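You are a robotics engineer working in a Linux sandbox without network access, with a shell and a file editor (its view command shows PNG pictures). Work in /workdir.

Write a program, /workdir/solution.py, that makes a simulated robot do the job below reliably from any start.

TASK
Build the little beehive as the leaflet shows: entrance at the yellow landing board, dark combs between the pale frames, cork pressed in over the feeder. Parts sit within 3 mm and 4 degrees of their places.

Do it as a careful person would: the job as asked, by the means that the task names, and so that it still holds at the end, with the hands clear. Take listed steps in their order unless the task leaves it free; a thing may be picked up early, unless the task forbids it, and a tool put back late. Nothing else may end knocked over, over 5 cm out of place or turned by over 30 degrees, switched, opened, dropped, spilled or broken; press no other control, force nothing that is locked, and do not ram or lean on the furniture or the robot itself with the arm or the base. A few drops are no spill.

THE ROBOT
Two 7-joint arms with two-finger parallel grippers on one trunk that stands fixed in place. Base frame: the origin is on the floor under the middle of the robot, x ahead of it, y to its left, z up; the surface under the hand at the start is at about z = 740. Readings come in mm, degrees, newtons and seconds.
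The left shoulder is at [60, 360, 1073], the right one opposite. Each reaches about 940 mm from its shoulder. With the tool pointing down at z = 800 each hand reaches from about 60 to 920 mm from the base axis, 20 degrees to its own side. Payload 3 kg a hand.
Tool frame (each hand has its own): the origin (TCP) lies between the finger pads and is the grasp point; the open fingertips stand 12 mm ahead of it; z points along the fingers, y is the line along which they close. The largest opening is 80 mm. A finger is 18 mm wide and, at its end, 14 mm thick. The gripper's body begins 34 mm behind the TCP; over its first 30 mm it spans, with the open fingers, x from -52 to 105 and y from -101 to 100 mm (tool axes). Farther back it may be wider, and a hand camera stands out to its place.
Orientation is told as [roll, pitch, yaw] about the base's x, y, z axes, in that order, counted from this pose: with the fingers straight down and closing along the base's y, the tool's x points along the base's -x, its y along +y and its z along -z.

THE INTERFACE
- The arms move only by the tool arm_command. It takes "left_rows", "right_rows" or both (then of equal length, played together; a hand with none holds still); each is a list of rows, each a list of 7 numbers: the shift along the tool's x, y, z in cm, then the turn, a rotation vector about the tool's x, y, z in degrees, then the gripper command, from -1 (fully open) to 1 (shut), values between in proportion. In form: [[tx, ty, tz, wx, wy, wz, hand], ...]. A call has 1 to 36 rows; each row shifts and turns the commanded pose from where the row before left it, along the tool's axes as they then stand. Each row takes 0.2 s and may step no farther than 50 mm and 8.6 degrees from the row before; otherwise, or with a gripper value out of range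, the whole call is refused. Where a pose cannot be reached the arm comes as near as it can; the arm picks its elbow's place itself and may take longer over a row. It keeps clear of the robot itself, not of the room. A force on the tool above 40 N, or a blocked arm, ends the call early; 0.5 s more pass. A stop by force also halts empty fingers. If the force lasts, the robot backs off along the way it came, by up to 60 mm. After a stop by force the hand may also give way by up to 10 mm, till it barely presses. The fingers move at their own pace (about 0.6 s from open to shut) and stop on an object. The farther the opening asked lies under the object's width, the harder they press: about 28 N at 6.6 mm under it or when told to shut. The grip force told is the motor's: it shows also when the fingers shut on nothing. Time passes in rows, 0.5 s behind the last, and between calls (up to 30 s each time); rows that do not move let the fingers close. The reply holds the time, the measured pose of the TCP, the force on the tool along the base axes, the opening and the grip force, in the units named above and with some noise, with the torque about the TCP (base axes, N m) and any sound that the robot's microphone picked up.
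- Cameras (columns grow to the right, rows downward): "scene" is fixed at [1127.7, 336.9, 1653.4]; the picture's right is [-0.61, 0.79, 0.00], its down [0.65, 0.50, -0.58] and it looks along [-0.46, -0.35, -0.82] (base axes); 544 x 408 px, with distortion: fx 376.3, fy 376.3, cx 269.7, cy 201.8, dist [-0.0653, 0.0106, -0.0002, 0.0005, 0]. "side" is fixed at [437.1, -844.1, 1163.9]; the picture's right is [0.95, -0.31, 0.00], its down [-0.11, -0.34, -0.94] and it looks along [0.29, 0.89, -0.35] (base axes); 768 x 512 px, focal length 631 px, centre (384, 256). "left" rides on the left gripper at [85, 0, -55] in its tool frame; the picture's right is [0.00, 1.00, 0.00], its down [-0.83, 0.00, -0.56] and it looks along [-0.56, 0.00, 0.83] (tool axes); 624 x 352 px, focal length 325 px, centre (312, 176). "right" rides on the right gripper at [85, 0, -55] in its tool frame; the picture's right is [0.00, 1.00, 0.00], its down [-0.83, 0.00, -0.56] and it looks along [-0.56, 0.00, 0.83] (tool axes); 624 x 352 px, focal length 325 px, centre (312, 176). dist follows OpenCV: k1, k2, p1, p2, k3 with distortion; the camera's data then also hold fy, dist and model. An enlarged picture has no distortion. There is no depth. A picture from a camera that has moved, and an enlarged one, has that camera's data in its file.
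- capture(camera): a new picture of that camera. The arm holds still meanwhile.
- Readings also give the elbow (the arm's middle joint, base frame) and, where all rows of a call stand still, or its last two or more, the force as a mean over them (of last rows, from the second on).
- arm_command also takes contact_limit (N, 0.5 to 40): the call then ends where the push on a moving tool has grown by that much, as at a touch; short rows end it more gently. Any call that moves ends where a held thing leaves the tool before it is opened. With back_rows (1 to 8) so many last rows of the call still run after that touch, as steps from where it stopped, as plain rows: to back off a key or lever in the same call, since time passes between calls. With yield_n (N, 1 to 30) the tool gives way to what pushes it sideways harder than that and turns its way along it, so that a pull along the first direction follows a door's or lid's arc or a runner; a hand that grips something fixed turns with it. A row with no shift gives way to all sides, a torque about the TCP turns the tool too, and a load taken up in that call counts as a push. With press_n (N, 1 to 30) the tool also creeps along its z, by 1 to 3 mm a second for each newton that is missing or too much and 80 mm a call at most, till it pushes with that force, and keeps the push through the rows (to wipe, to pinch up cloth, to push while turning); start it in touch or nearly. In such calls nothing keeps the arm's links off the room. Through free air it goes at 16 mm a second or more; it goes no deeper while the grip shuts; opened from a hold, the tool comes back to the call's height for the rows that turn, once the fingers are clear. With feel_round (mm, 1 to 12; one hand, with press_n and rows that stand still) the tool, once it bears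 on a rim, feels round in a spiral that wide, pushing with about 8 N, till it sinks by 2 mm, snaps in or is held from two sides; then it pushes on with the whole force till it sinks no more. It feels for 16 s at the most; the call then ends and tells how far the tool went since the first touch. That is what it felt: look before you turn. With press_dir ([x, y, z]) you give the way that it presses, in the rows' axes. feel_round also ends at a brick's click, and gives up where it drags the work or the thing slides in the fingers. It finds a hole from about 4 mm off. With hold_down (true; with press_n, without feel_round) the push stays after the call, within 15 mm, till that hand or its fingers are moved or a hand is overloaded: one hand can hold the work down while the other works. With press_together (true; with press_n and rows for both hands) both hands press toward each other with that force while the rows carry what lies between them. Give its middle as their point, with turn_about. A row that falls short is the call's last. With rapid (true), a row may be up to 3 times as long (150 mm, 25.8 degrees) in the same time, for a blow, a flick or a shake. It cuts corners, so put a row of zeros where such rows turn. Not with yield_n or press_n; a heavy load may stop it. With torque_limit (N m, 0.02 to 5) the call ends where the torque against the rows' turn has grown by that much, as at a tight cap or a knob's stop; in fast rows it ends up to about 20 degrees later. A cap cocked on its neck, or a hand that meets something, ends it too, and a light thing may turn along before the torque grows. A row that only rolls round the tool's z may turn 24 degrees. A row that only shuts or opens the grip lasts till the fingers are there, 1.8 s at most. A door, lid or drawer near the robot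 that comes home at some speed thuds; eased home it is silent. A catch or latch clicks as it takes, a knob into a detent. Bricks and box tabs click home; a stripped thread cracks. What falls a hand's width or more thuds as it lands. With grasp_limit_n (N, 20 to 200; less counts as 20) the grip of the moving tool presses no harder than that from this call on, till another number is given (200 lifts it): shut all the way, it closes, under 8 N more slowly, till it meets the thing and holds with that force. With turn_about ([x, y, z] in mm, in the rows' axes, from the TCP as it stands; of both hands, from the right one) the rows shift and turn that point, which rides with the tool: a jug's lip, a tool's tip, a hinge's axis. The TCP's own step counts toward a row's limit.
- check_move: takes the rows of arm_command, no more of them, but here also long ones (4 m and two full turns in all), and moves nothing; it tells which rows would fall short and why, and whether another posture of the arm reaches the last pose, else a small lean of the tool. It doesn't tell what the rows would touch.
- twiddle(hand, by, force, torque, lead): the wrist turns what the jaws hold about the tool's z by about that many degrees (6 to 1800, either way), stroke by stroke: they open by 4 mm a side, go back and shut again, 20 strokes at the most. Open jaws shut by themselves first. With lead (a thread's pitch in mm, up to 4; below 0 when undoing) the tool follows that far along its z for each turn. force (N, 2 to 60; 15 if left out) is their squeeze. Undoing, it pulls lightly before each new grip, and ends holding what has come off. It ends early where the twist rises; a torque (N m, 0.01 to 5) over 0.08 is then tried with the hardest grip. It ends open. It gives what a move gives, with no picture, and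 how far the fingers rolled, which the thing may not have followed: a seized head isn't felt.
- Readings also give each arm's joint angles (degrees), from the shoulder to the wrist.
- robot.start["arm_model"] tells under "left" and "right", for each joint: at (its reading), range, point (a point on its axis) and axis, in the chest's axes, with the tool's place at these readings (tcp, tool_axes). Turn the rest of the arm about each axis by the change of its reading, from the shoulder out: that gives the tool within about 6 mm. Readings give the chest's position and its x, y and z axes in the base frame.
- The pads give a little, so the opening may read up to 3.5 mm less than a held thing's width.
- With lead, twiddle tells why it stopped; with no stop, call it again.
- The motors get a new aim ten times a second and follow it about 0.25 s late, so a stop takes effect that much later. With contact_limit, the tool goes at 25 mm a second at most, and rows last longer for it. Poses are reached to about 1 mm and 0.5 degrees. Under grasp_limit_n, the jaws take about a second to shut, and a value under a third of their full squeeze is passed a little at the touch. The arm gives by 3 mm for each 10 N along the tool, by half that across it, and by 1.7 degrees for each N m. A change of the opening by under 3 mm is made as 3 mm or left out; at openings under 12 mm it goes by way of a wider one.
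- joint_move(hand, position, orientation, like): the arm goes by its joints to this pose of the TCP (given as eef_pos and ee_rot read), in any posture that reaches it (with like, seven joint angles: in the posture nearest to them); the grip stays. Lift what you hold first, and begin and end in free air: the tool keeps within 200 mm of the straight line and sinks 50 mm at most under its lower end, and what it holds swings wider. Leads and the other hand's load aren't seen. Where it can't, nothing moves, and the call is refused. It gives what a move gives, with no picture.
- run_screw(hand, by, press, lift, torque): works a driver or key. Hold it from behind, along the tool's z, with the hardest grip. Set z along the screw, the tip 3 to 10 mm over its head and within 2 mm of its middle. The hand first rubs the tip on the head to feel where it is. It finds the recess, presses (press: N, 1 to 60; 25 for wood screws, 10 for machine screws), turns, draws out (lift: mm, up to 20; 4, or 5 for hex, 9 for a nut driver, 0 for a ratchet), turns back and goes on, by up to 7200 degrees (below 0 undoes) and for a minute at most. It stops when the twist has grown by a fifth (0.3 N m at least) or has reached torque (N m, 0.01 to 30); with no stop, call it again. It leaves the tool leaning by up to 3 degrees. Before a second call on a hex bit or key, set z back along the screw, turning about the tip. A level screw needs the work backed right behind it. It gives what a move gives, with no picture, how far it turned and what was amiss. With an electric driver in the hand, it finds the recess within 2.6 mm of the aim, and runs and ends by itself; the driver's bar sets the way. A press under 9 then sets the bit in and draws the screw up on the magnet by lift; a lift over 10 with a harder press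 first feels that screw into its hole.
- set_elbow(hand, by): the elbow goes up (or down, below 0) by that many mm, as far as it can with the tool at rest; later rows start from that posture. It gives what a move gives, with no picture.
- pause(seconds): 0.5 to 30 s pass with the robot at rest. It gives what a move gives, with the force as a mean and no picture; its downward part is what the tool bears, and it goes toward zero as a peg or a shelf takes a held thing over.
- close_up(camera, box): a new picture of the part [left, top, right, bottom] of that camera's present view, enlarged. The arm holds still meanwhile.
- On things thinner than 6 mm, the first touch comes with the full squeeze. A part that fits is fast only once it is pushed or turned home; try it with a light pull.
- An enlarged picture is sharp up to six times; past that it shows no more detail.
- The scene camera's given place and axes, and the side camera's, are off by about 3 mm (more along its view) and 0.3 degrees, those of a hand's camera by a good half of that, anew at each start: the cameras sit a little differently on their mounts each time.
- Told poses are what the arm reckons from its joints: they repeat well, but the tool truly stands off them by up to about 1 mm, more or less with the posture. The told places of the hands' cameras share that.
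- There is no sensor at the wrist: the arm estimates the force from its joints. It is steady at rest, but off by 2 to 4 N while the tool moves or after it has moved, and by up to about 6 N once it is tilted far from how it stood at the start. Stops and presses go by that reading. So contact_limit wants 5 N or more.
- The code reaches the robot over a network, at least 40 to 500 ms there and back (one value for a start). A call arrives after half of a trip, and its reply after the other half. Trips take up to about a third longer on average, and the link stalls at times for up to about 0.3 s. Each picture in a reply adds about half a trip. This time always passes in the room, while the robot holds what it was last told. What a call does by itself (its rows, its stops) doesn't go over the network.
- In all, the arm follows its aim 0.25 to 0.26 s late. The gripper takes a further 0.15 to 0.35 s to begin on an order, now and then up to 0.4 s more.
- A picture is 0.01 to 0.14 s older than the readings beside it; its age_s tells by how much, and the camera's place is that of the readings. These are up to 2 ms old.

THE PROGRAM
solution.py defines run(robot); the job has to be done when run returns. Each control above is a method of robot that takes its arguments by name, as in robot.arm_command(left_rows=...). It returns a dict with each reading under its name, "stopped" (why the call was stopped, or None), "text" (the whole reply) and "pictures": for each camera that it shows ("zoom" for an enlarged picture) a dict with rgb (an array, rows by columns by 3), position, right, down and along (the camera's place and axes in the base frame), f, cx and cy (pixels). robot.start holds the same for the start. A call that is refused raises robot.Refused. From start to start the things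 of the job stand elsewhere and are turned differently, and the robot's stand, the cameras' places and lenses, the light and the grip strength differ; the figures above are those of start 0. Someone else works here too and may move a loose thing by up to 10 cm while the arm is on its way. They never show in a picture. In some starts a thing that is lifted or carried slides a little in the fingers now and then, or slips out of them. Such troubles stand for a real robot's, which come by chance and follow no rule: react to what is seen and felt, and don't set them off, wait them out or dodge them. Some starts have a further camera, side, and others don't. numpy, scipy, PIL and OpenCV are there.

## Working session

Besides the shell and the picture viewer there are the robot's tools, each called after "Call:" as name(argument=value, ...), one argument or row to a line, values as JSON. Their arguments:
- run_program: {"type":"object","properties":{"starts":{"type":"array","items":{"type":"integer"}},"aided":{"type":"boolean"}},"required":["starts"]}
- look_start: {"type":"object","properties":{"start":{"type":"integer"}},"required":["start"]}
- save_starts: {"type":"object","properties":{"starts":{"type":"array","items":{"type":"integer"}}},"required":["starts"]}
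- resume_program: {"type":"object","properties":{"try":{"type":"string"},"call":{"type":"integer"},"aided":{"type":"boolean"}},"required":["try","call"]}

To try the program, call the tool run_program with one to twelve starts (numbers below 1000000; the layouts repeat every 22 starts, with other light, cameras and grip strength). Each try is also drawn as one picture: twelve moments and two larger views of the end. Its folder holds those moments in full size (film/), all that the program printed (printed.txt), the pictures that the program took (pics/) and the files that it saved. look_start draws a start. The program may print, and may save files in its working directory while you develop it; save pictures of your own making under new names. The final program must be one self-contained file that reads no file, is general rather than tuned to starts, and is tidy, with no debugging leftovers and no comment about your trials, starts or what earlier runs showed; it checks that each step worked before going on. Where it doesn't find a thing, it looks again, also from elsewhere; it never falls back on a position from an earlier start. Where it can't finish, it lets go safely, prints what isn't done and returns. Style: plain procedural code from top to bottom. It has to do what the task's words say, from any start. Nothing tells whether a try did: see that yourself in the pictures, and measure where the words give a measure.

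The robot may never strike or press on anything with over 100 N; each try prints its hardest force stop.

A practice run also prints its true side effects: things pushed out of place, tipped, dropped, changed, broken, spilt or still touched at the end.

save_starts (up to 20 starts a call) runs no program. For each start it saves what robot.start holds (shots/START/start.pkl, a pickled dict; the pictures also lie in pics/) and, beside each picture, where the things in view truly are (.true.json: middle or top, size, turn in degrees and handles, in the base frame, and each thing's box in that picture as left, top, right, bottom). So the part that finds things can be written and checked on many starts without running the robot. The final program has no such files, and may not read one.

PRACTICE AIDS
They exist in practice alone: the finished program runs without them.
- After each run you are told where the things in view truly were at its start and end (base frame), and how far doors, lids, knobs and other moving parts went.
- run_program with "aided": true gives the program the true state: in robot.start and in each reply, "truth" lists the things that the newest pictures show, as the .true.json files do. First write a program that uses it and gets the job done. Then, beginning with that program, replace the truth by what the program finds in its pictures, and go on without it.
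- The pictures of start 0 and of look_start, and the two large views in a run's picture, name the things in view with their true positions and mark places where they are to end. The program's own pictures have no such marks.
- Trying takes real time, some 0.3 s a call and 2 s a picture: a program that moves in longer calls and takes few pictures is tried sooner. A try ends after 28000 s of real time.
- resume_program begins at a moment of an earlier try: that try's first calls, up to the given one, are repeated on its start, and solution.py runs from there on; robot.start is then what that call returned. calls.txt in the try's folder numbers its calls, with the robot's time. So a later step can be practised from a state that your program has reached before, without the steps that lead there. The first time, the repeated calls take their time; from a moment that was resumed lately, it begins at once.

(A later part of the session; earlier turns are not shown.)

View /workdir/runs/073_start111/film.png

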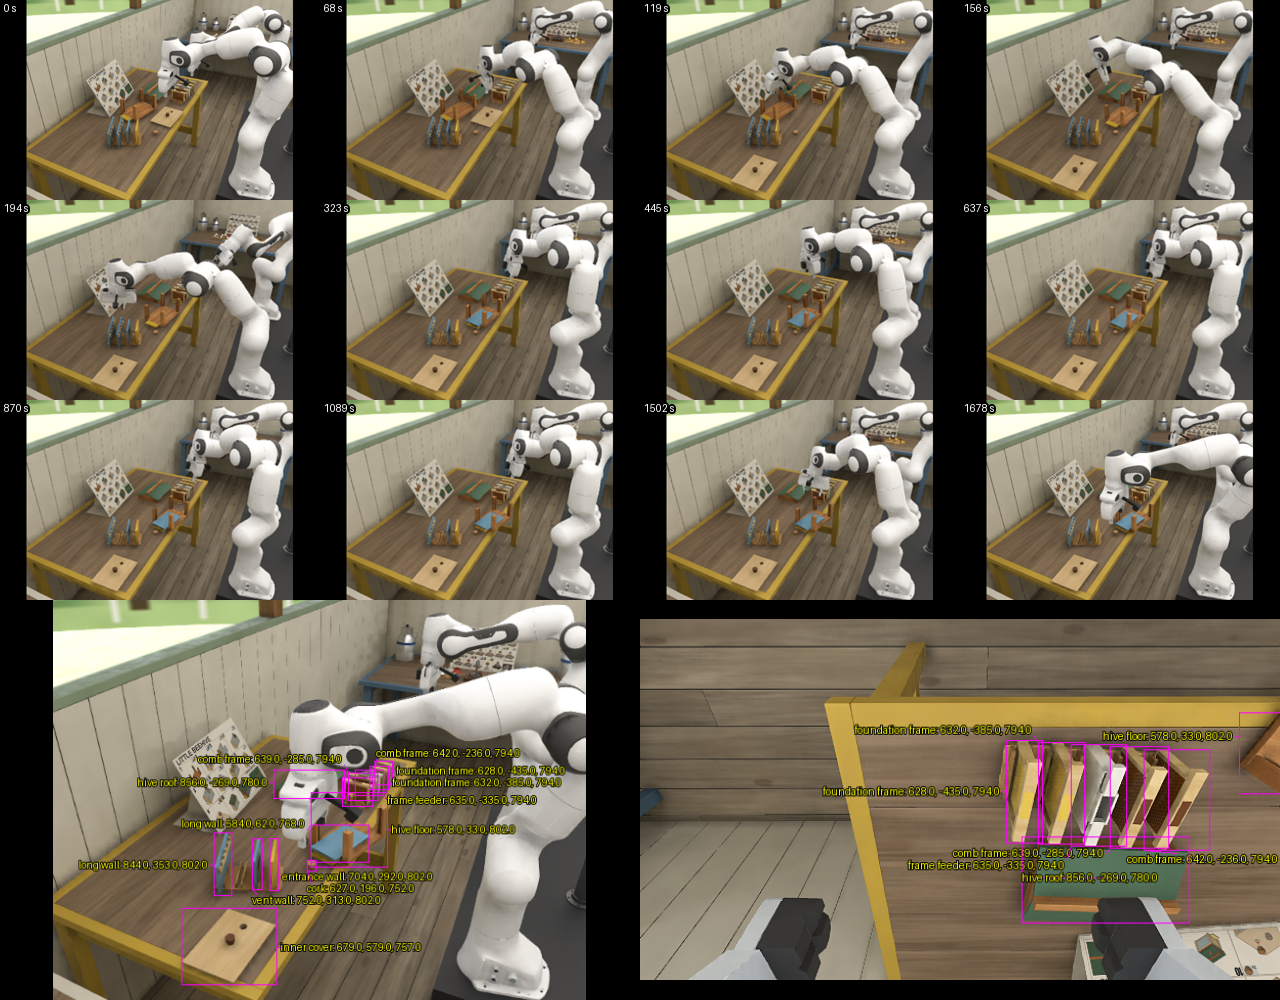

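View /workdir/runs/073_start121/film.png

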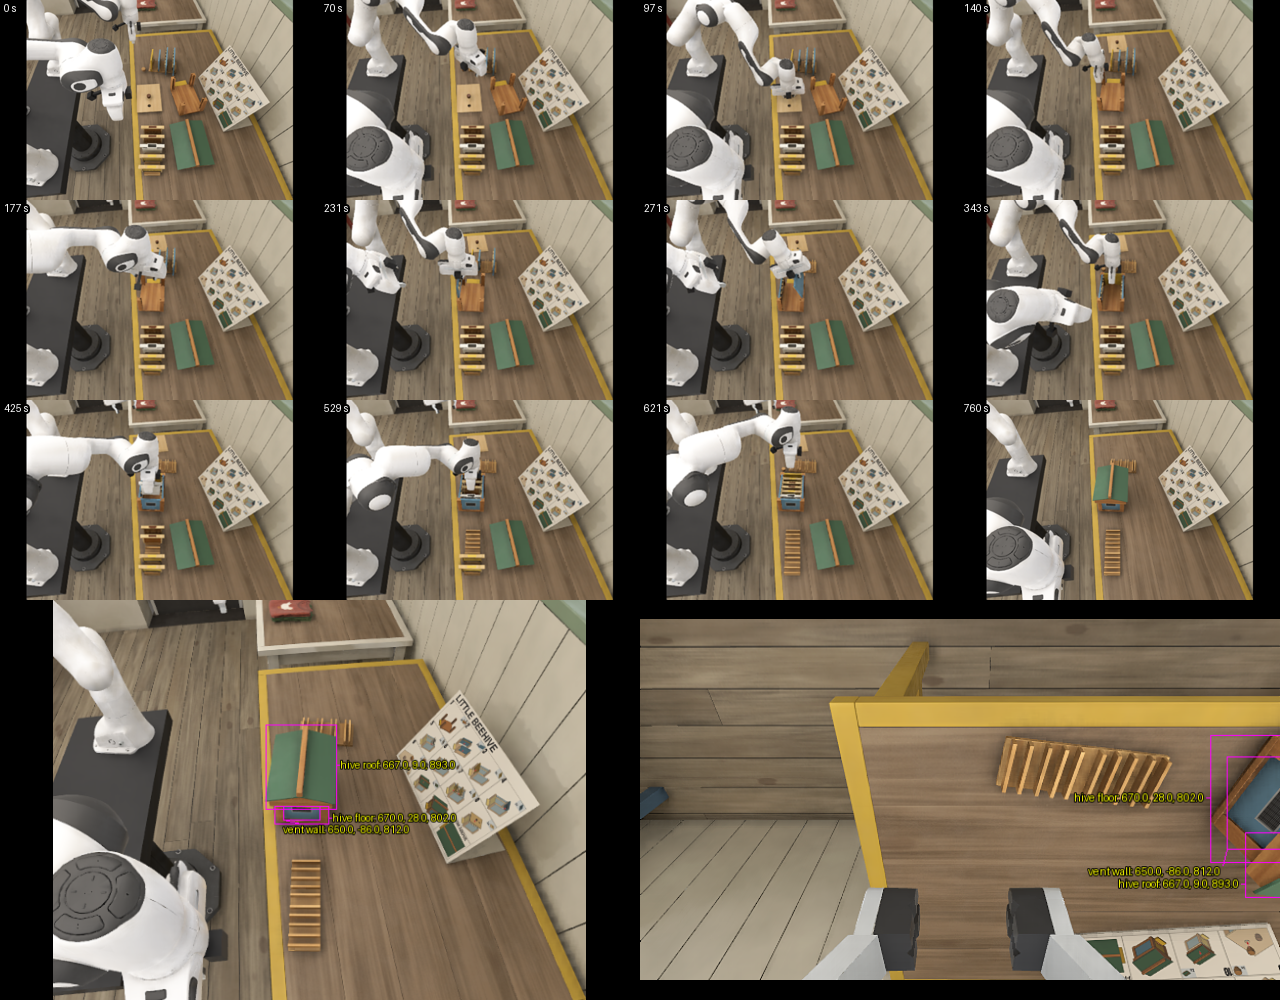

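```bash
cd /workdir && cp -r src src_ctx14 && wc -l src/* && cat src/7_*
```

```text
    77 src/1_head.py
   225 src/2_shapes.py
   467 src/3_vision.py
   340 src/4_motion.py
   208 src/5_find.py
   110 src/6_take.py
   459 src/7_recover.py
   376 src/8_steps.py
   104 src/9_dev.py
  2366 total
# ---------------------------------------------------------------- getting a fallen part back

def pinch(axis, width, xs, ys, zs):
    """Places where the fingers can close on a part along one of its axes."""
    turn = {"x": pose(yaw=90), "y": np.eye(4), "z": pose(roll=90)}[axis]
    return [(shift(*point) @ turn, width) for point in grid(xs, ys, zs)]


def frame_pinches(width):
    """By its faces, or by a lug of its top bar."""
    return (pinch("y", width, [-20, 20], [0], [-8, -81]) + pinch("y", width, both(42), [0], [-12, -45, -81])
            + pinch("z", 10, both(61), [0], [-5]))


SHORT_WALL_PINCHES = pinch("y", 9, both(45), [0], [-13, -52, -85]) + pinch("y", 9, [0], [0], [-13, -86])
PINCHES = {"long wall": (pinch("y", 16, [-74, -32, 32, 74], [3.5], [-20]) + pinch("y", 9, [-75, -30, 30, 75], [0], [-91])
                         + pinch("y", 9, both(75), [0], [-55]) + pinch("z", 22, [-48, -16, 16, 48], [9], [-20])),
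           "entrance wall": SHORT_WALL_PINCHES + pinch("x", 36.5, both(40.25), [0], [-106.3]), "vent wall": SHORT_WALL_PINCHES,
           "feeder": frame_pinches(24), "comb": frame_pinches(15.6),
           "pale frame": frame_pinches(15.6) + pinch("z", 10, [-25, 0, 25], both(6.2), [-5]),
           "cover": (pinch("x", 26, [0], [0], [26]) + pinch("y", 26, [0], [0], [26])
                     + pinch("z", 6, both(97), [-50, 0, 50], [9]) + pinch("z", 6, [-70, 0, 70], both(72), [9])),
           "cork": ([(pose((0, 0, z), yaw=yaw), 30) for z, yaw in grid([13, 19], np.arange(0, 180, 15))]
                    + pinch("z", 25, [0], [0], [12.5])),
           "roof": pinch("y", 16, [-100, -50, 0, 50, 100], [0], [74])}
sought = []         # parts whose recovery waits till another is out of the way
TOO_HARD = 300      # the cost above which a way is not tried
EDGE_LINE = TABLE_X[0] + 23     # a flat part whose middle is here can be taken by what overhangs the table

# The fingers may go round a part askew, as it will turn to the pads when they shut. An entry gives the tool's turn,
# how much wider than the part the fingers open, and a price.
ENTRIES = [(pose(roll=roll, yaw=yaw), share * (PLAY + 0.3 * np.hypot(roll, yaw)), 2.5 * np.hypot(roll, yaw) + 70 * (1 - share))
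           for roll, yaw, share in grid([0, -10, 10, -22, 22, -36, 36], [0, -22, 22], [1, 0.5])]
ENTRIES.sort(key=lambda entry: entry[2])


def entry_costs(side, name, grasps, width, entry):
    """For each grasp of a part where it lies: what it costs to get there, endlessly much if the hand would meet something."""
    askew, play, price = entry
    tools, points, chart = places[name] @ grasps @ askew, hand_points(width + play), relief([name], 2)
    sound = np.flatnonzero(lean(tools) < 100)
    for ground, back in ((chart, 0), (chart, 20), (chart, 40), (relief([], 2), 60)):
        sound = sound[height_over(ground, apply(tools[sound], points - (0, 0, back))).min(1) > 1]
    around = apply(grasps[sound] @ askew, np.r_[points, points - (0, 0, 15)])
    sound = sound[np.all([(around @ planes[:, :3].T - planes[:, 3]).max(2).min(1) > 1
                          for planes in shape_of(name)["solids"]], axis=0)]
    costs = np.full(len(grasps), np.inf)
    costs[sound] = price + effort(side, tools[sound])
    return costs


def proper_grasps(name):
    """The grasps with which a part can go to its seat, and a price for each."""
    slides = np.zeros((1, 3)) if name in ROUND else grid([0, -15, 15, -30, 30], [0], [0, 6 if name in WALLS else 4])
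    return (shifts(slides)[:, None] @ grasps(name)).reshape(-1, 4, 4), np.repeat(abs(slides) @ (1, 1, 3), len(grasps(name)))


def proper_grasp(side, name, seats):
    """A grasp of the part as it lies with which it can go straight to a seat, its width and the entry, if there is one."""
    (options, prices), width = proper_grasps(name), HOLDS[kind(name)][2]
    entries = [entry for entry in ENTRIES if name not in ROUND or np.allclose(entry[0], np.eye(4))]     # round things stay askew
    costs = prices + [entry_costs(side, name, options, width, entry) for entry in entries]
    if seats:
        costs += np.min([effort(side, places["floor"] @ seat @ options) for seat in seats], axis=0)
    entry, best = np.unravel_index(costs.argmin(), costs.shape)
    trace("proper", costs.min(), options[best], *entries[entry])
    return (options[best], width, entries[entry]) if costs.min() < TOO_HARD else None


def seize(robot, side, name, grasp, width, entry):
    """Takes a part that lies anyhow, by the given grasp."""
    hand, T = hands[side], places[name] @ grasp @ entry[0]
    hand["failed"].append(T)
    hand["grip"] = 1 - (width + entry[1]) / 40
    reach(robot, side, T @ shift(z=-60), T, drawn_in(side, shift(z=60) @ T))
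    if not move(robot, side, T @ shift(z=-32), step=5, rest=2, contact_limit=8):
        raise Setback(f"the hand met something on its way to the {name}")
    miss = (T @ shift(z=-32) - hand["tool"])[:3, 3]
    if not move(robot, side, shift(*0.7 * miss) @ T, step=3, contact_limit=7):
        short = apart(hand["tool"], T)[0]
        move(robot, side, hand["aim"] @ shift(z=-1 if short < 4 else -50), step=10)
        if short >= 4:
            raise Setback(f"the hand met something at the {name}")
    close_on(robot, side, name, grasp, width)
    rise(robot, side, CLEAR_Z + 40, step=25)
    hand["failed"].pop()


def rests(name):
    """The ways in which a part stands firmly by itself: its pose on the table, and what it costs to go on from there."""
    ups = [((0, 0, 1), 0)]
    if name == "cork":
        ups += [((*way, 0), 90) for way in ring(1, sides=12)]
    return [(stood(name, shift(*-shape_of(name)["bounds"].mean(0)), up), price) for up, price in ups]


def release_for(side, name, grasp, width):
    """The best tool pose at which to stand down a part that is held by the grasp, and its cost."""
    spots = twist(grid(np.arange(580, 820, 25), np.arange(140, 670, 30) * SIGN[side], [0], [0], [0], np.arange(0, 360, 30)))
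    best, charts = (np.inf, None), [relief([name], margin) for margin in (4, 20, 50)]
    for rest, price in rests(name):
        if lean(rest @ grasp) > 95 or price > best[0]:
            continue
        points = apply(spots @ rest, shape_of(name)["points"][::3])
        cramped = [(points[..., 2] - height_over(chart, points) != TABLE).any(1) for chart in charts]
        tools = spots @ rest @ grasp
        hand = np.concatenate([hand_points(width + PLAY) - (0, 0, back) for back in (0, 50)])
        free = np.flatnonzero(~cramped[0] & (points[..., 0].min(1) > TABLE_X[0] + 10))
        free = free[height_over(charts[0], apply(tools[free], hand)).min(1) > 2]
        cost = (price + effort(side, tools[free]) + 25 * np.sum(cramped, axis=0)[free]
                + 0.7 * np.maximum(0, 650 - points[free, :, 0].min(1))
                + 0.2 * np.maximum(0, 200 - abs(tools[free, 1, 3] - middle(name)[1])))
        if cost.min(initial=np.inf) < best[0]:
            best = cost.min(), tools[free][cost.argmin()]
    return best


def second_grasps(name, grasp, width):
    """The proper grasps, priced by the room that they leave to a hand which has the part by the given grasp."""
    options, prices = proper_grasps(name)
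    points = hand_points(HOLDS[kind(name)][2] + PLAY)
    points = apply(inv(grasp) @ options, np.r_[points, points - (0, 0, 30)])
    room = np.min([(points @ planes[:, :3].T - planes[:, 3]).max(2).min(1)
                   for planes in hand_solids(width + PLAY) + CAMERA_SOLIDS], axis=0)
    return options, np.where(room > 15, prices + 2 * np.maximum(0, 45 - room), np.inf)


def makeshift(side, name):
    """A pinch of the part as it lies, its width and the entry, if there is one from which the part can be got upright.

    Also gives where to stand the part down, unless it is better passed to the other hand.
    """
    ways = np.array([pose(pitch=pitch) @ pose(yaw=yaw) @ shift(z=-back)
                     for pitch, yaw, back in grid(np.arange(0, 360, 7.5), (0, 180), (0, 3, 6, 9))])
    passing = 50 if name not in ("cork", "roof") and hands[OTHER[side]]["calibrated"] else np.inf
    standing, best = rests(name), (TOO_HARD, None)
    for entry in ENTRIES:
        options = []
        for place, width in PINCHES[kind(name)]:
            prices = entry_costs(side, name, place @ ways, width, entry)
            prices += 4 * norm(ways[:, :3, 3], axis=1) + 0.1 * norm(place[:2, 3])
            for price, grasp in zip(prices[prices < best[0]], place @ ways[prices < best[0]]):
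                passed = price + passing + second_grasps(name, grasp, width)[1].min()
                best = min(best, (passed, (grasp, width, entry, None)), key=lambda way: way[0])
                options += [(price + more + 0.8 * lean(rest @ grasp), price, grasp, width)
                            for rest, more in standing if lean(rest @ grasp) < 95]
        for least, price, grasp, width in sorted(options, key=lambda option: option[0])[:10]:
            if least < best[0]:
                cost, release = release_for(side, name, grasp, width)
                best = min(best, (price + cost, (grasp, width, entry, release)), key=lambda way: way[0])
        if best[0] < 130 + entry[2]:
            break
    trace("makeshift", best[0], *((best[1][0], *best[1][2], best[1][3]) if best[1] else ()))
    return best[1]


def meeting(side):
    """Where a hand is to hold out its part, and the grasp by which the other hand is to take it."""
    hand, count = hands[side], 20000
    name, dice = hand["holds"], np.random.default_rng(len(hand["failed"]))
    options, prices = second_grasps(name, inv(hand["held"]), hand["opening"])
    chosen, centres = dice.integers(len(options), size=count), dice.uniform((600, -60, 1040), (720, 60, 1100), (count, 3))
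    parts = (shifts(centres) @ turns(Rotation.random(count, dice).as_rotvec(degrees=True))
             @ shift(*-shape_of(name)["bounds"].mean(0)))
    tools = {side: parts @ inv(hand["held"]), OTHER[side]: parts @ options[chosen]}
    leverage = abs(np.cross(centres - tools[side][:, :3, 3], tools[side][:, :3, 1])[:, 2])
    prices = prices[chosen] + 0.3 * leverage
    for each, T in tools.items():
        prices += 60 * T[:, 1, 2] * SIGN[each] + 40 * np.maximum(0, -T[:, 0, 2]) + 2 * np.maximum(0, lean(T) - 85)
    best = np.argsort(prices)[:250]
    prices = prices[best] + sum(effort(each, T[best]) for each, T in tools.items())
    if prices.min() > TOO_HARD:
        raise Setback(f"the hands cannot meet at the {name}")
    trace("meeting", prices.min(), *(T[best[prices.argmin()]] @ DOWN for T in tools.values()), options[chosen[best[prices.argmin()]]])
    return tools[side][best[prices.argmin()]], options[chosen[best[prices.argmin()]]]


def hand_over(robot, side):
    """Passes the held part to the other hand, which takes it by a proper grasp."""
    giver, other, taker = hands[side], OTHER[side], hands[OTHER[side]]
    name = giver["holds"]
    width = HOLDS[kind(name)][2]
    swings = twist(grid(np.arange(-6, 7, 2), [0], np.arange(-6, 7, 2), [0], np.arange(-50, 51, 1.5), [0]))
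    for _ in range(4):
        T, grasp = meeting(side)
        before = T @ giver["held"] @ grasp @ shift(z=-80)
        giver["failed"].append(T)
        taker["grip"] = 1 - (width + PLAY) / 40
        reach(robot, other, shift(y=-130 * SIGN[side]) @ before)
        reach(robot, side, shift(y=130 * SIGN[side]) @ T)
        if move(robot, side, T, step=25) and move(robot, other, before, step=25):
            was = places[name]
            seen, share = track(name, was, [look(robot, other)], LOOSE / 2, giver["tool"] @ swings @ giver["held"])
            trace("offered", untwist(inv(was) @ seen), share)
            if share > SURE:
                giver["held"], goal = inv(giver["tool"]) @ seen, seen @ grasp
            if (share > SURE and apart(was, seen)[1] < 10 and move(robot, other, goal @ shift(z=-32), step=10, rest=2)
                    and move(robot, other, goal, step=4, contact_limit=7)):
                set_opening(robot, other, 0)
                if abs(taker["opening"] - width) < 4:
                    break
                set_opening(robot, other, width + PLAY)
        move(robot, other, before, shift(y=-130 * SIGN[side]) @ before, step=20)
        move(robot, side, shift(y=130 * SIGN[side]) @ T, step=20)
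    else:
        raise Setback(f"the {name} did not pass to the other hand")
    taker.update({"holds": name, "held": inv(grasp), "taken": inv(grasp), "taken at": giver["taken at"] @ giver["held"] @ grasp})
    let_go(robot, side, PLAY)
    move(robot, side, shift(y=130 * SIGN[side]) @ T @ shift(z=-50), step=20)
    move(robot, other, shift(y=-130 * SIGN[side]) @ goal, step=20)
    straighten(robot, side)


def stand_down(robot, side, release):
    """Sets the held part on the table with the tool about at release, and lets it go."""
    hands[side]["failed"].append(release)
    reach(robot, side, shift(z=40) @ release, release, release @ shift(z=-50))
    if move(robot, side, shift(z=6) @ release, step=5, rest=0, contact_limit=7):
        move(robot, side, shift(z=-10) @ release, step=1.5, contact_limit=5)
    move(robot, side, shift(z=0.3) @ hands[side]["tool"], rest=2)
    let_go(robot, side, PLAY)
    move(robot, side, hands[side]["aim"] @ shift(z=-25), step=10, rest=0)
    hands[side]["failed"].pop()


def put_away(robot, side):
    """Stands the part that a hand holds on a free spot of the table, or else where it came from."""
    hand = hands[side]
    for tries in range(6):
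        if hand["holds"]:
            astray.add(hand["holds"])
            release = release_for(side, hand["holds"], inv(hand["held"]), hand["opening"])[1]
            try:
                stand_down(robot, side, hand["taken at"] if release is None or tries > 3 else release)
            except Setback as setback:
                print(f"Setback: {setback}")
    if hand["holds"]:
        raise GiveUp(f"there is no way to put the {hand['holds']} down")


def slide_ways(side, name, chart):
    """Ways to slide a part till it overhangs the table's edge, the best first: rows of motions, and their lengths."""
    dice, centre, count = np.random.default_rng(len(hands[side]["failed"])), middle(name), 3000
    ys, leads, rolls = grid(np.arange(60, 640, 15) * SIGN[side], (-30, -15, 0, 15, 30), both(90)).T
    ends = (shifts(np.c_[np.full(len(ys), TABLE_X[0] - 15), ys, np.full(len(ys), TABLE)]) @ turns(np.outer(leads, (0, 0, 1)))
            @ pose(pitch=-90) @ turns(np.outer(rolls, (0, 0, 1))) @ DOWN)
    prices = effort(side, ends) + 0.5 * abs(leads)
    chosen, turn = dice.choice(np.flatnonzero(prices < np.inf), count), dice.normal(0, 30, count) * dice.integers(0, 3, count)
    corners = apply(turns(np.outer(turn, (0, 0, 1))), apply(places[name], grid(*shape_of(name)["bounds"].T)) - centre)
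    foremost = corners[np.arange(count), corners[..., 0].argmin(1)]
    goals = np.c_[np.maximum(EDGE_LINE, TABLE_X[0] - 45 - foremost[:, 0]) - centre[0],
                  ys[chosen] - 0.7 * foremost[:, 1] - centre[1], turn]
    vias = goals * dice.random((count, 3)) + dice.normal(size=goals.shape) * (60, 60, 20) * dice.integers(0, 2, (count, 1))
    vias[:count // 5] = goals[:count // 5] / 2
    shares = np.linspace(0, 1, 13)[1:, None]
    ways = np.concatenate([vias[:, None] * shares, vias[:, None] + (goals - vias)[:, None] * shares], 1)
    motions = twist(np.insert(ways, [2, 2, 2], 0, axis=2) + (*centre, 0, 0, 0)) @ shift(*-centre)
    points = apply(motions @ places[name], shape_of(name)["points"][::7])
    height = height_over(chart, points)
    steps = norm(np.diff(ways, axis=1, prepend=0), axis=2)
    blocked = (height < -3).sum(2) + 0.1 * (points[..., 2] - height > TABLE + 1).sum(2)
    cost = prices[chosen] + 0.2 * abs(turn) + (steps * (0.1 + 0.6 * blocked)).sum(1)
    cost[((ways[..., 0] + centre[0]).min(1) < min(EDGE_LINE, centre[0]) - 1) | (norm(goals, axis=1) < 20)] = np.inf
    best = np.argsort(cost)[:60]
    trace("ways", cost[best[0]], goals[best[0]], vias[best[0]], blocked[best[0]])
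    return motions[best], steps[best].cumsum(1)


def touches_on(name, opening):
    """Tool poses with both fingertips on the upper face of a wall or frame, and how poor each is."""
    T, bounds = places[name], shape_of(name)["bounds"]
    face = T @ shift(0, np.sign(T[2, 1]) * -bounds[0, 1], bounds[0, 2] / 2)
    x, z, yaw, pitch = grid([0, -12, 12, -35, 35], [0, -12, 12, -30, 30], np.arange(0, 360, 22.5), [0, -20, 20, -38, 38]).T
    touches = (shifts(apply(face, np.c_[x, 0 * x, z])) @ turns(np.outer(yaw, (0, 0, 1))) @ turns(np.outer(pitch, (0, 1, 0)))
               @ DOWN @ shift(z=-12))
    tips = apply(touches, grid([0], both(opening / 2 + 4), [12]))
    drops = (tips - face[:3, 3]) @ face[:3, 1] / face[2, 1]
    under = apply(inv(face), tips - drops[..., None] * (0, 0, 1))[..., [0, 2]]
    on_face = (abs(under) < (bounds[1, 0] - 10 * (name in FRAMES) - 3, -bounds[0, 2] / 2 - 3)).all((1, 2))
    touches = shifts(np.outer(9 * np.sin(np.radians(abs(pitch))) - drops.min(1), (0, 0, 1))) @ touches
    return touches[on_face], (np.hypot(x, z) + 3 * np.ptp(drops, axis=1) + 0.4 * abs(pitch))[on_face]


def plan_slide(side, name):
    """For a way to the table's edge: the fingers' opening, the tool's poses along its first stretch, and what the part sweeps."""
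    chart, slope = relief([name], 4), angle_of(abs(places[name][2, 1]))
    if name not in WALLS + FRAMES or slope > 55 or middle(name)[2] > TABLE + 70:
        return None
    most = 260 if slope < 8 and middle(name)[2] < TABLE + 16 else 70
    starts = {}
    for opening in (80, 30):
        touches, prices = touches_on(name, opening)
        clear = np.flatnonzero(height_over(chart, apply(touches, hand_points(opening))).min(1) > -1)
        prices = prices[clear] + effort(side, touches[clear])
        best = np.argsort(prices)[:min(150, np.sum(prices < TOO_HARD))]
        starts[opening] = touches[clear[best]], prices[best]
    for motions, lengths in zip(*slide_ways(side, name, chart)):
        count, options = max(1, np.sum(lengths <= most)), []
        for opening, (touches, prices) in starts.items():
            tools = np.r_[[np.eye(4)], motions[:count]][:, None] @ touches
            sound = (stretch(side, tools) < LONGEST - 4) & (abs(wrist_turn(side, tools)) < 155)
            sound &= height_over(chart, apply(tools, hand_points(opening))).min(2) > -1
            sound &= apply(tools, grid([0], both(opening / 2), [12]))[..., 0].min(2) > TABLE_X[0]
            poor = prices + (opening < 80) * (10 + abs(heading(motions[count - 1])))
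            options += [(200 * lengths[far - 1] / lengths[count - 1] - poor[k], opening, tools[:far + 1, k])
                        for k, far in enumerate(sound.cumprod(0).sum(0) - 1)
                        if far > 0 and lengths[far - 1] >= min(25, lengths[count - 1])]
        if options:
            return *max(options, key=lambda option: option[0])[1:], apply(motions @ places[name], shape_of(name)["points"])
    return None


def slide(robot, side, name, opening, tools):
    """Presses the open fingertips on a wall or frame and slides it, briskly enough for them not to creep on it."""
    hand = hands[side]
    trace("slide", opening, tools[0], tools[-1])
    hand["grip"] = 1 - opening / 40
    hand["failed"].append(tools[0])
    reach(robot, side, shift(z=35) @ tools[0], *tools[::-4][::-1])
    move(robot, side, shift(z=4) @ tools[0], step=6, contact_limit=7)
    tools = tools @ inv(tools[0]) @ hand["aim"]
    fine = [T for A, B in zip(tools, tools[1:]) for T in line(A, B, 1, 0.7)]
    path = [tools[0]] * 8
    for T, onward in zip(fine, fine[1:]):
        if max(np.divide(apart(path[-1], onward), (13, 8.4))) > 1 and len(path) < 33:
            path.append(T)
    path += [T] * 2 if len(path) < 33 else path[-1:] * 2
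    follow(robot, side, path, press_n=12, press_dir=(-path[0][2, :3]).tolist())
    move(robot, side, shift(z=45) @ hand["aim"], step=10, rest=2)
    hand["aim"], places[name] = hand["tool"], path[-1] @ inv(path[0]) @ places[name]
    hand["failed"].pop()


def plan_nudge(side, name):
    """The tool's pose behind a part and the way to push it, toward where it has the most room."""
    dice, count = np.random.default_rng(len(hands[side]["failed"])), 6000
    points, chart, whole = apply(places[name], shape_of(name)["points"]), relief([name], 2), relief([], 2)
    ways = turns(grid([0], [0], direction(places[name][:3, 0]) + np.arange(0, 360, 22.5)))[:, :3, 0]
    crowding = np.array([400 * np.mean([height_over(chart, points + ahead * way) < -3 for ahead in (20, 40)])
                         + 100 * np.mean(height_over(relief([name], 60), points + 40 * way) < -3)
                         + 0.5 * abs(middle(name)[0] + 40 * way[0] - 700) for way in ways])
    for _ in range(6):
        chosen = dice.integers(len(ways), size=count)
        tips = dice.choice(points, count) + dice.uniform((-6, -6, -9), (6, 6, -5), (count, 3))
        tools = (shifts(tips - 25 * ways[chosen]) @ turns(dice.uniform(-1, 1, (count, 3)) * (40, 40, 0))
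                 @ turns(dice.uniform(0, 360, (count, 1)) * (0, 0, 1)) @ DOWN @ shift(z=-12))
        prices = crowding[chosen] + abs(np.cross(tips - middle(name), ways[chosen])[:, 2]) + 0.5 * lean(tools)
        best = np.argsort(prices)
        for ground, ahead in ((whole, 0), (chart, 20), (chart, 40), (chart, 55)):
            best = best[height_over(ground, apply(tools[best], hand_points(0)) + ahead * ways[chosen[best], None]).min(1) > 1]
        prices = prices[best[:100]] + effort(side, tools[best[:100]])
        trace("nudges", prices.min(initial=np.inf))
        if prices.min(initial=np.inf) < TOO_HARD:
            return tools[best[prices.argmin()]], ways[chosen[best[prices.argmin()]]]
    return None


def nudge(robot, side, T, way):
    """Pushes with the shut fingers from T."""
    trace("nudge", T, way)
    hands[side]["grip"] = 1.0
    hands[side]["failed"].append(T)
    reach(robot, side, shift(z=40) @ T, T)
    if move(robot, side, T, step=5, contact_limit=7):
        move(robot, side, shift(*55 * way) @ T, step=4, contact_limit=10)
    move(robot, side, shift(*(0, 0, 45) - 4 * way) @ hands[side]["aim"], step=10)


def hindrance(side, name, points, within):
    """The loose part that comes nearest to the points, if it is within that distance and there is room for it elsewhere."""
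    gaps = {other: gap(points, set(places) - {other}).min() for other in PARTS if other not in [name, *built, *sought]}
    for other in sorted(gaps, key=gaps.get):
        if gaps[other] < within and release_for(side, other, grasps(other)[0], HOLDS[kind(other)][2])[0] < TOO_HARD:
            return other
    return None


def clear_away(robot, side, name, seats=()):
    stand_back(robot, OTHER[side])
    if not hands[side]["holds"]:
        take(robot, side, name, [places[name]])
    put_away(robot, side)


def shift_about(robot, side, name, tries):
    """Does something toward a grasp of a part that offers none."""
    way = plan_slide(side, name)
    other = hindrance(side, name, *((way[2], 0) if way else (apply(places[name], shape_of(name)["points"]), 45)))
    trace("hindrance", other)
    if not way and (tries < 2 or not other) and (push := plan_nudge(side, name)):
        nudge(robot, side, *push)
    elif other:
        sought.append(name)
        attempt(robot, clear_away, nearer_hand(side, middle(other)), other)
        sought.pop()
    elif way:
        slide(robot, side, name, *way[:2])
    else:
        raise GiveUp(f"the {name} lies where it cannot be taken")


def recover(robot, side, name, seats):
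    """Gets a part that lies astray into a hand, unless it is in its seat. Gives that hand."""
    if name == "floor":
        raise GiveUp("the floor is not to be found")
    for hand in hands.values():
        hand["failed"] = []
    for tries in range(25):
        try:
            for each in SIGN:
                put_away(robot, each)
            rise(robot, side, step=20)
            side = locate(robot, side, name, seats)
            seat = min(seats, key=lambda seat: off_seat(name, seat), default=None)
            if seats and off_seat(name, seat) < 2.5:
                if name != "cork":      # which is still to be pressed
                    built[name] = seat
                break
            if way := proper_grasp(side, name, seats):
                seize(robot, side, name, *way)
                break
            if way := makeshift(side, name):
                seize(robot, side, name, *way[:3])
                if way[3] is None:
                    hand_over(robot, side)
                    side = OTHER[side]
                    break
                stand_down(robot, side, way[3])
            else:
                shift_about(robot, side, name, tries)
        except Setback as setback:
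            print(f"Setback: {setback}")
    else:
        raise GiveUp(f"the {name} could not be got back")
    astray.discard(name)
    straighten(robot, side)
    return side


def attempt(robot, step, side, name, seats=()):
    """Does a step with a part, and begins it anew after a setback; after several, with a fresh grasp."""
    for again in range(10):
        try:
            if again and name not in astray:
                rise(robot, side, step=12)
            if again == 5:
                put_away(robot, side)
            if seats:
                keep_in_reach(robot, side)
            if name in astray:
                side = recover(robot, side, name, seats)
            if name not in built:
                step(robot, side, name, seats)
            return
        except Setback as setback:
            print(f"Setback: {setback}")
    raise GiveUp(f"the {name} gave too many setbacks")
```

```bash
cd /workdir && cat src/8_* ; sed -n 60,140p runs/073_start111/calls.txt | cut -c1-150
```

```text
# ---------------------------------------------------------------- step 1: the floor

def overreach(floor):
    """By how much a hive at this pose stands too far off for an upright hand, or too near the table's edge."""
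    over = {"left": np.r_[grid([0], both(62), [250]), grid(both(96), [0], [252])], "right": grid(both(64), [0], [256])}
    farthest = max(stretch(side, shifts(apply(floor, points)) @ DOWN).max() for side, points in over.items())
    return max(farthest - LONGEST, TABLE_X[0] + 90 - floor[0, 3])


def plan_drag(ignore):
    """The floor's poses on a clear way to a place where both hands reach all of it, and the least gap on that way."""
    start = np.r_[places["floor"][:2, 3], heading(places["floor"])]
    outline = shape_of("floor")["points"]
    outline = outline[outline[:, 2] < 20][::3] * (1, 1, 0) + (0, 0, 15)
    square = 90 * np.sign(start[2])
    shares = np.linspace(0, 1, 13)[1:, None]
    options = []
    for end in grid([645, 665, 685], np.arange(-30, 61, 10), square + np.array([-10, 0, 10])):
        for bend in (1, 0.4, 2.5):
            way = start + (end - start) * shares ** np.array([1, bend, bend])
            poses = twist(np.c_[way[:, :2], np.full(12, TABLE), np.zeros((12, 2)), way[:, 2]])
            room = gap(apply(poses, outline), ["floor", *built, *ignore]).min(1)
            merit = (4 * min(room.min(), 12) + min(room[-1], 35) - 0.15 * abs(end[0] - 665) - 0.15 * abs(end[1] - 10)
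                     - 0.3 * abs(end[2] - square + 10) - (bend != 1) - 5 * max(0, overreach(poses[-1]) + 12))
            options.append((merit, poses, room.min()))
    return max(options, key=lambda option: option[0])[1:]


def handles():
    """The grasps by which the hive can be drawn, as far as it is built, and how wide it is there."""
    walls = [built[name] for name in LONG_WALLS if name in built]
    if "cover" in built:
        spots, yaws, tilts, width = [built["cover"] @ shift(z=27)], range(0, 360, 90), [0, 10], 26
    elif walls:
        spots, yaws, tilts, width = [seat @ shift(z=4.5) for seat in walls], [0, 180], [0], 9
    else:
        spots, yaws, tilts, width = shifts(grid(both(95), both(65), [112])), both(90), range(0, 50, 10), 24
    return [spot @ pose(pitch=-tilt, yaw=yaw) @ DOWN for spot in spots for yaw, tilt in grid(yaws, tilts)], width


def draw_near(robot, side, name, seats=()):
    """Takes hold of the hive and slides it toward the robot."""
    hand, (ways, width) = hands[side], handles()
    if built:
        watch(robot, OTHER[side], 50, 58)
        view = look(robot, side)
        if not (see_hive(view) or find_hive(view)):
            raise Setback("the hive is not to be seen")
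    tools = places[name] @ np.array(ways)
    grasp = ways[np.argmin(lean(tools) + 3 * np.maximum(0, stretch(side, tools @ shift(z=-70)) - 690)
                           + 0.2 * abs(wrist_turn(side, tools)) + 0.05 * norm(tools[:, :3, 3] - shoulder(side), axis=1))]
    hand["grip"] = 1 - (width + 26) / 40
    travel(robot, side, drawn_in(side, places[name] @ grasp @ shift(z=-140)))
    if not (built or see_again(robot, side, name) and move(robot, side, places[name] @ grasp @ shift(z=-50))
            and confirm(name, look(robot, side), known=True)):
        raise Setback("the floor is not where it was")
    level(name)
    way, T = plan_drag([])[0], places[name] @ grasp
    there = move(robot, side, T @ shift(z=-50), T, step=8, contact_limit=12)
    try:
        if there and set_opening(robot, side, 0) and abs(hand["opening"] - width) < 4:
            hand.update(holds=name, held=inv(grasp))
            move(robot, side, *(way @ grasp), step=9)
    finally:
        hand["holds"] = None
        astray.discard(name)
        level(name)
        move_hive(places[name])
        set_opening(robot, side, width + 26)
        move(robot, side, hand["aim"] @ shift(z=-50), step=15)
    if apart(places[name], way[-1])[0] > 15:
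        raise Setback("the floor did not come along")


def keep_in_reach(robot, side):
    """Has the other hand draw the hive back, if it has been moved out of reach."""
    if overreach(places["floor"]) > 0:
        travel(robot, side, pose((640, 480 * SIGN[side], CLEAR_Z + 30)) @ DOWN)
        attempt(robot, draw_near, OTHER[side], "floor")


def prepare_floor(robot):
    calibrate(robot, "left", "cover", (-140, -60, 30))
    travel(robot, "left", viewpoint("left", middle("cork"), 270, -30))
    if not confirm("cork", look(robot, "left")):
        locate(robot, "left", "cork")
    attempt(robot, set_aside, "left", "cover")
    if plan_drag([])[1] < 6 and plan_drag(["cork"])[1] > plan_drag([])[1]:
        attempt(robot, set_aside, "left", "cork")
    attempt(robot, draw_near, "left", "floor")
    calibrate(robot, "left", "floor", (60, 0, -70, -140))
    stand_back(robot, "left")
    calibrate(robot, "right", "floor", (-140, -70, 60, 0))


# ---------------------------------------------------------------- watching the hive

IN_HAND = np.array([10, 0.4, 10, 0.15, 8, 0.4])     # a flat part, which may slide between the pads
BY_KNOB = np.array([3, 3, 5, 4, 4, 3])


def watch(robot, side, yaw, slant):
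    """Sends the other hand to where its camera sees the hive and what this hand holds over it."""
    hands[OTHER[side]]["grip"] = -1.0
    goal = viewpoint(OTHER[side], apply(places["floor"], (0, 0, 150)), 500, yaw * SIGN[side], slant)
    if apart(goal, hands[OTHER[side]]["aim"])[0] > 30:
        travel(robot, OTHER[side], goal, TABLE + 340)


def measure(robot, side, name, likely, doubt, others):
    """Measures the hive, and a part in or over it, in pictures of both hands. Tells whether the part was seen.

    likely() gives the part's likeliest pose and others() those that it may have gone to, once the hive is measured.
    """
    corners = np.r_[apply(places["floor"], grid(both(107), both(77), [70, 125])),
                    apply(places[name], grid(*shape_of(name)["bounds"].T))]
    views = [look(robot, side), look_closely(robot, OTHER[side], corners)]
    eye_doubts = {side: EYE_DOUBT, OTHER[side]: 2 * EYE_DOUBT}
    if not see_hive(views[1]):
        found = find_hive(look(robot, OTHER[side]))
        raise Setback("the hive has moved" if found else "the hive is not to be seen")
    level("floor")
    floor = places["floor"]
    move_hive(*fit_together(views, [("floor", floor, HIVE, floor)], (5, 4, 3, 2), eye_doubts))
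    T, share = track(name, likely(), views, doubt, others(), places[name])
    if share > 0.4:
        hive, T = fit_together(views, [("floor", floor, HIVE, places["floor"]), (name, likely(), doubt, T)],
                               (3, 2, 1.5), eye_doubts)
        move_hive(hive)
        places[name] = T
    trace("measure", name, untwist(inv(likely()) @ T), share, "each", [edge_share(n, U, [v]) for n, U in ((name, T), ("floor", places["floor"])) for v in views], places["floor"])
    return share > 0.4


def see_held(robot, side):
    """Measures how the part sits in the fingers, where it may have slid or swung."""
    hand = hands[side]
    name = hand["holds"]
    if kind(name) == "long wall" and hand["opening"] < 12:      # the pads have left the rail
        hand["taken"][1, 3] = 0
    slides = grid(np.arange(-12, 13, 1.5), [0], np.arange(-6, 27, 1.5), [0], np.arange(-24, 25, 1.5), [0])
    if not measure(robot, side, name, lambda: hand["tool"] @ hand["taken"], BY_KNOB if name in ROUND else IN_HAND,
                   lambda: hand["tool"] @ twist(slides) @ hand["taken"]):
        raise Setback(f"no clear view of the {name} in the hand")
    hand["held"] = inv(hand["tool"]) @ places[name]


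def hover(robot, side, seat, height):
    """Brings the held part over its seat, and measures both the hive and how the part sits in the fingers."""
    for up in (height + 25, height):
        travel(robot, side, carry(side, places["floor"] @ shift(z=up) @ seat), CLEAR_Z + 20 if up > height else TABLE)
        see_held(robot, side)


def check_seat(robot, side, name, seat):
    """Looks whether a part that has been let go sits in its place."""
    astray.add(name)
    travel(robot, side, raised(hands[side]["aim"], CLEAR_Z + 30))
    places[name] = places["floor"] @ seat
    jams = grid([0], [0], np.arange(0, 100, 1.5), [0], np.arange(-9, 9.1, 1.5), [0])
    seen = measure(robot, side, name, lambda: places["floor"] @ seat, np.array([5, 5, 20, 0.7, 5, 3]),
                   lambda: places["floor"] @ seat @ twist(jams))
    trace("seat", name, off_seat(name, seat))
    if not seen or off_seat(name, seat) > 3.5:
        raise Setback(f"the {name} does not sit in its place")
    astray.discard(name)
    built[name] = seat


def settle(robot, side, T, tip):
    """Brings the held part to T, closely at its point tip."""
    hand = hands[side]
    move(robot, side, carry(side, T), step=12, rest=2)
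    for _ in range(3):
        miss = apply(T, tip) - apply(places[hand["holds"]], tip)
        if norm(miss) < 0.6:
            break
        move(robot, side, shift(*0.8 * miss) @ hand["aim"], rest=2)


def bring(robot, side, name, seats):
    """Sees to it that the hand holds the part, and gives the seat that suits the wrist best."""
    if not hands[side]["holds"]:
        take(robot, side, name, [places["floor"] @ seat for seat in seats])
    return min(seats, key=lambda seat: abs(wrist_turn(side, carry(side, places["floor"] @ seat))))


# ---------------------------------------------------------------- steps 2 to 7: walls and frames

def ease_in(robot, side, mouth, corner, stages, **options):
    """Works the held part into its opening by way of one lower corner. Tells whether it met no stop.

    With the part at mouth, that corner is level with the rim. A stage gives the corner's offsets toward its
    own end, toward its own face and upward, and the part's tilts toward that end and that face.
    """
    end, face = np.sign(corner[:2])

    def at(along, across, up, tip, tilt):
        return mouth @ pose(corner + (end * along, face * across, up), -face * tilt, end * tip) @ shift(*-corner)

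    settle(robot, side, at(*stages[0]), corner)
    error = shift(*(hands[side]["aim"] - carry(side, at(*stages[0])))[:3, 3] * 0.5)
    path = []
    for a, b in zip(np.array(stages[:-1], float), np.array(stages[1:], float)):
        count = int(np.ceil(abs((b - a) / (1, 1, 1.2, 0.6, 3)).max()))
        path += [error @ carry(side, at(*a + (b - a) * (k + 1) / count)) for k in range(count)]
        path += path[-1:]
    return follow(robot, side, path, **options)


def toward_shoulder(side, T):
    """The sign of a part's face that looks toward the shoulder."""
    return np.sign(T[:3, 1] @ (shoulder(side) - T[:3, 3]))


def fit_wall(robot, side, name, seats):
    watch(robot, side, 25 if name in LONG_WALLS else 60, 60)
    seat = bring(robot, side, name, seats)
    hover(robot, side, seat, 120)
    mouth = places["floor"] @ shift(z=105) @ seat
    corner = np.array([shape_of(name)["bounds"][1, 0], 4.5 * toward_shoulder(side, mouth), -105])
    tip = np.degrees(3 / corner[0])
    if not ease_in(robot, side, mouth, corner,
                   [(-2, -2, 4, tip, 25), (-2, -2, -2, tip, 25), (1.5, -2, -2, tip, 25), (1.2, -2, -2, 0, 25),
                    (1.0, 0.6, -2, 0, 25), (0.8, 1, -3, 0, 10), (0.5, 0.8, -6, 0, 0), (0.2, 0.3, -14, 0, 0)],
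                   contact_limit=10):
        raise Setback(f"the {name} met a post")
    see_held(robot, side)
    miss = untwist(inv(seat) @ in_hive(name))
    trace("entered", miss)
    if miss[2] > 96 or abs(miss[:2]).max() > 5:
        raise Setback(f"the {name} missed its grooves")
    move(robot, side, shift(z=-miss[2]) @ hands[side]["aim"], step=5, contact_limit=10)
    trace("down", untwist(inv(seat) @ in_hive(name)))
    if in_hive(name)[2, 3] > seat[2, 3] + 25:
        raise Setback(f"the {name} jammed in its grooves")
    let_go(robot, side)
    check_seat(robot, side, name, seat)


def fit_frame(robot, side, name, seats):
    watch(robot, side, 70, 52)
    seat = bring(robot, side, name, seats)
    hover(robot, side, seat, 112)
    if not move(robot, side, carry(side, places["floor"] @ shift(z=29) @ seat), step=5, contact_limit=8):
        raise Setback(f"the {name} met something in the hive")
    see_held(robot, side)
    inward = -np.sign(seat[0, 3] * seat[0, 1]) * (name == "feeder")
    across = 1.2 * abs(inward)
    ease_in(robot, side, places["floor"] @ shift(z=19) @ seat, np.array([60.5, 1e-3 * (inward or 1), -10]),
            [(-1.5, across, 4, 2.5, 0), (-1.5, across, -2.5, 2.5, 0), (0.8, across, -2.5, 2.5, 0),
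             (0.8, across, -3.5, 0, 0), (0.2, across, -7, 0, 0)], contact_limit=8)
    see_held(robot, side)
    miss = untwist(inv(seat) @ in_hive(name))
    trace("entered", miss)
    if miss[2] > 16 or abs(miss[:2]).max() > 5 or abs(miss[4]) > 2.5:
        raise Setback(f"the {name} did not go between the walls")
    let_go(robot, side, 4.5)
    check_seat(robot, side, name, seat)


# ---------------------------------------------------------------- steps 8 to 10: cover, cork and roof

def fit_lid(robot, side, name, seats):
    height = {"cover": 6, "roof": 18}[name]     # how far the lid goes down into or over the hive
    watch(robot, side, 50, 58)
    seat = bring(robot, side, name, seats)
    hover(robot, side, seat, height + 10)
    settle(robot, side, places["floor"] @ shift(z=height + 3) @ seat, np.zeros(3))
    move(robot, side, shift(z=-height - 4) @ hands[side]["aim"], step=1.5, contact_limit=7)
    trace("down", untwist(inv(seat) @ in_hive(name)))
    if in_hive(name)[2, 3] > seat[2, 3] + 4:
        raise Setback(f"the {name} did not go down")
    let_go(robot, side)
    check_seat(robot, side, name, seat)


def press_home(robot, side, T):
    """Presses with shut fingers at T, harder and harder. Tells whether something snapped in."""
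    move(robot, side, shift(z=6) @ T, step=10)
    for depth in range(6, 34, 3):
        went = move(robot, side, shift(z=-depth) @ T, step=1, rest=3)
        snapped = "snap" in hands[side]["heard"]
        if snapped or not went:
            break
    move(robot, side, shift(z=30) @ T, step=10)
    return snapped


def set_cork_in(robot, side, name, seats):
    hand = hands[side]
    watch(robot, side, 50, 58)
    seat = bring(robot, side, name, seats)
    travel(robot, side, carry(side, places["floor"] @ shift(z=69) @ seat))
    for up in (23, 8):
        see_held(robot, side)
        hole = apply(fit("cover", places["cover"], [look(robot, side)], HIVE)[0], (64, 0, 12))
        move(robot, side, shift(*hole + (0, 0, up) - places[name][:3, 3]) @ hand["aim"], rest=2)
    settle(robot, side, shift(*hole + (0, 0, 2) - places[name][:3, 3]) @ places[name], np.zeros(3))
    move(robot, side, shift(z=-14) @ hand["aim"], step=1, contact_limit=8)
    trace("cork", places[name][:3, 3] - hole, hand["force"])
    if places[name][2, 3] > hole[2] - 5:
        raise Setback("the cork missed its hole")
    let_go(robot, side)
    places[name] = shift(*hole - (0, 0, 11))


def fit_cork(robot, side, name, seats):
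    if hands[side]["holds"] or off_seat(name, seats[0]) > 5:
        set_cork_in(robot, side, name, seats)
    astray.add(name)
    yaw, hole = -45 * SIGN[side], apply(places[name], (0, 0, 11))
    on_top = pose(hole + (0, 0, 26.5), yaw=yaw) @ DOWN
    set_opening(robot, side, 0)
    travel(robot, side, shift(z=20) @ on_top)
    if not press_home(robot, side, on_top) and not press_home(robot, side, on_top):
        print("The cork has had the hardest push, but was not heard to snap in.")
    set_opening(robot, side, 60)
    travel(robot, side, viewpoint(side, hole, 200, yaw, 55))
    places[name], share = fit(name, places["floor"] @ seats[0], [look(robot, side)], np.array([3, 3, 5, 1, 1, 0.01]))
    trace("seat", name, off_seat(name, seats[0]), share)
    if share < SURE or off_seat(name, seats[0]) > 3:
        raise Setback("the cork does not sit in its hole")
    astray.discard(name)
    built[name] = seats[0]


# ---------------------------------------------------------------- the whole job

def steps():
    """The leaflet's steps from the second on: how, with which hand, which part, and its seats in the floor's axes."""
    walls = sorted(LONG_WALLS, key=lambda name: places[name][0, 3])
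    grooves = sorted([pose((0, -66, 125)), pose((0, 66, 125), yaw=180)], key=lambda seat: (places["floor"] @ seat)[0, 3])
    return [*((fit_wall, "left", name, [seat]) for name, seat in zip(walls, grooves)),
            *((fit_wall, "left", name, [pose((x, 0, 125), yaw=yaw) for yaw in both(90)])
              for name, x in (("entrance wall", -96), ("vent wall", 96))),
            *((fit_frame, "right", name, [pose((x, 0, 116), yaw=yaw) for yaw in both(90)])
              for name, x in zip(FRAMES, (64, 0, -32, 32, -64))),
            (fit_lid, "left", "cover", [pose((0, 0, 119))]),
            (fit_cork, "left", "cork", [pose((64, 0, 120), yaw=yaw) for yaw in range(0, 360, 30)]),
            (fit_lid, "right", "roof", [pose((0, 0, 113), yaw=yaw) for yaw in (0, 180)])]


def build(robot):
    stand_back(robot, "left")
    survey(robot, "right", ["roof"] + FRAMES)
    stand_back(robot, "right")
    survey(robot, "left", ["cover", "floor"] + WALLS + ["cork"])
    note_stand("frame stand", FRAMES)
    note_stand("wall stand", WALLS)
    prepare_floor(robot)
    for step in steps():
        attempt(robot, *step)


def run(robot):
    for side in SIGN:
        hands[side] = {"mount": np.zeros(6), "gain": np.ones(3), "calibrated": False, "grip": -1.0, "holds": None, "failed": [],
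                       "arm": arm_of(robot.start, side)}
    note(robot.start)
    for hand in hands.values():
        hand["aim"] = hand["tool"]
    try:
        build(robot)
    except (GiveUp, Setback, robot.Refused) as trouble:
        print(f"Stopped: {trouble}")
    for side in SIGN:
        try:
            put_away(robot, side)
            stand_back(robot, side)
        except (GiveUp, Setback, robot.Refused) as trouble:
            print(f"The {side} arm is not back: {trouble}")
    undone = [name for name in PARTS if name not in built]
    print("Not fitted: " + ", ".join(undone) if undone else "The hive is built.")


60 196.6 s arm_command
61 196.6 s capture
62 200.0 s arm_command
63 201.2 s arm_command
64 202.5 s arm_command
65 204.5 s arm_command
66 208.8 s arm_command
67 209.7 s arm_command
68 213.5 s arm_command
69 220.8 s arm_command
70 220.9 s capture
71 225.2 s arm_command
72 225.2 s capture
73 229.9 s arm_command
74 229.9 s capture
75 260.1 s arm_command
76 264.1 s joint_move
77 264.1 s check_move
78 265.9 s arm_command
79 269.0 s arm_command
80 271.0 s arm_command
81 274.6 s arm_command
82 276.5 s arm_command
83 279.5 s arm_command
84 282.8 s arm_command
85 282.9 s capture
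86 287.1 s arm_command
87 287.2 s capture
88 291.9 s arm_command
89 291.9 s capture
90 322.7 s arm_command
91 327.1 s joint_move
92 327.1 s check_move
93 328.6 s arm_command
94 332.0 s arm_command
95 334.0 s arm_command
96 337.3 s arm_command
97 339.3 s arm_command
98 342.2 s arm_command
99 345.4 s arm_command
100 345.4 s capture
101 349.7 s arm_command
102 349.7 s capture
103 354.4 s arm_command
104 354.5 s capture
105 386.0 s arm_command
106 390.4 s joint_move
107 390.5 s check_move
108 392.2 s arm_command
109 395.6 s arm_command
110 397.6 s arm_command
111 400.7 s arm_command
112 402.7 s arm_command
113 405.6 s arm_command
114 409.8 s arm_command
115 409.8 s capture
116 414.1 s arm_command
117 414.1 s capture
118 418.8 s arm_command
119 418.9 s capture
120 444.8 s arm_command
121 444.8 s close_up
122 449.3 s arm_command
123 449.3 s close_up
124 453.4 s arm_command
125 453.4 s close_up
126 465.7 s arm_command
127 467.3 s joint_move
128 467.4 s check_move
129 469.1 s arm_command
130 472.5 s arm_command
131 474.5 s arm_command
132 477.6 s arm_command
133 479.6 s arm_command
134 482.5 s arm_command
135 486.1 s arm_command
136 486.1 s capture
137 490.4 s arm_command
138 490.4 s capture
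139 495.1 s arm_command
140 495.1 s capture
```

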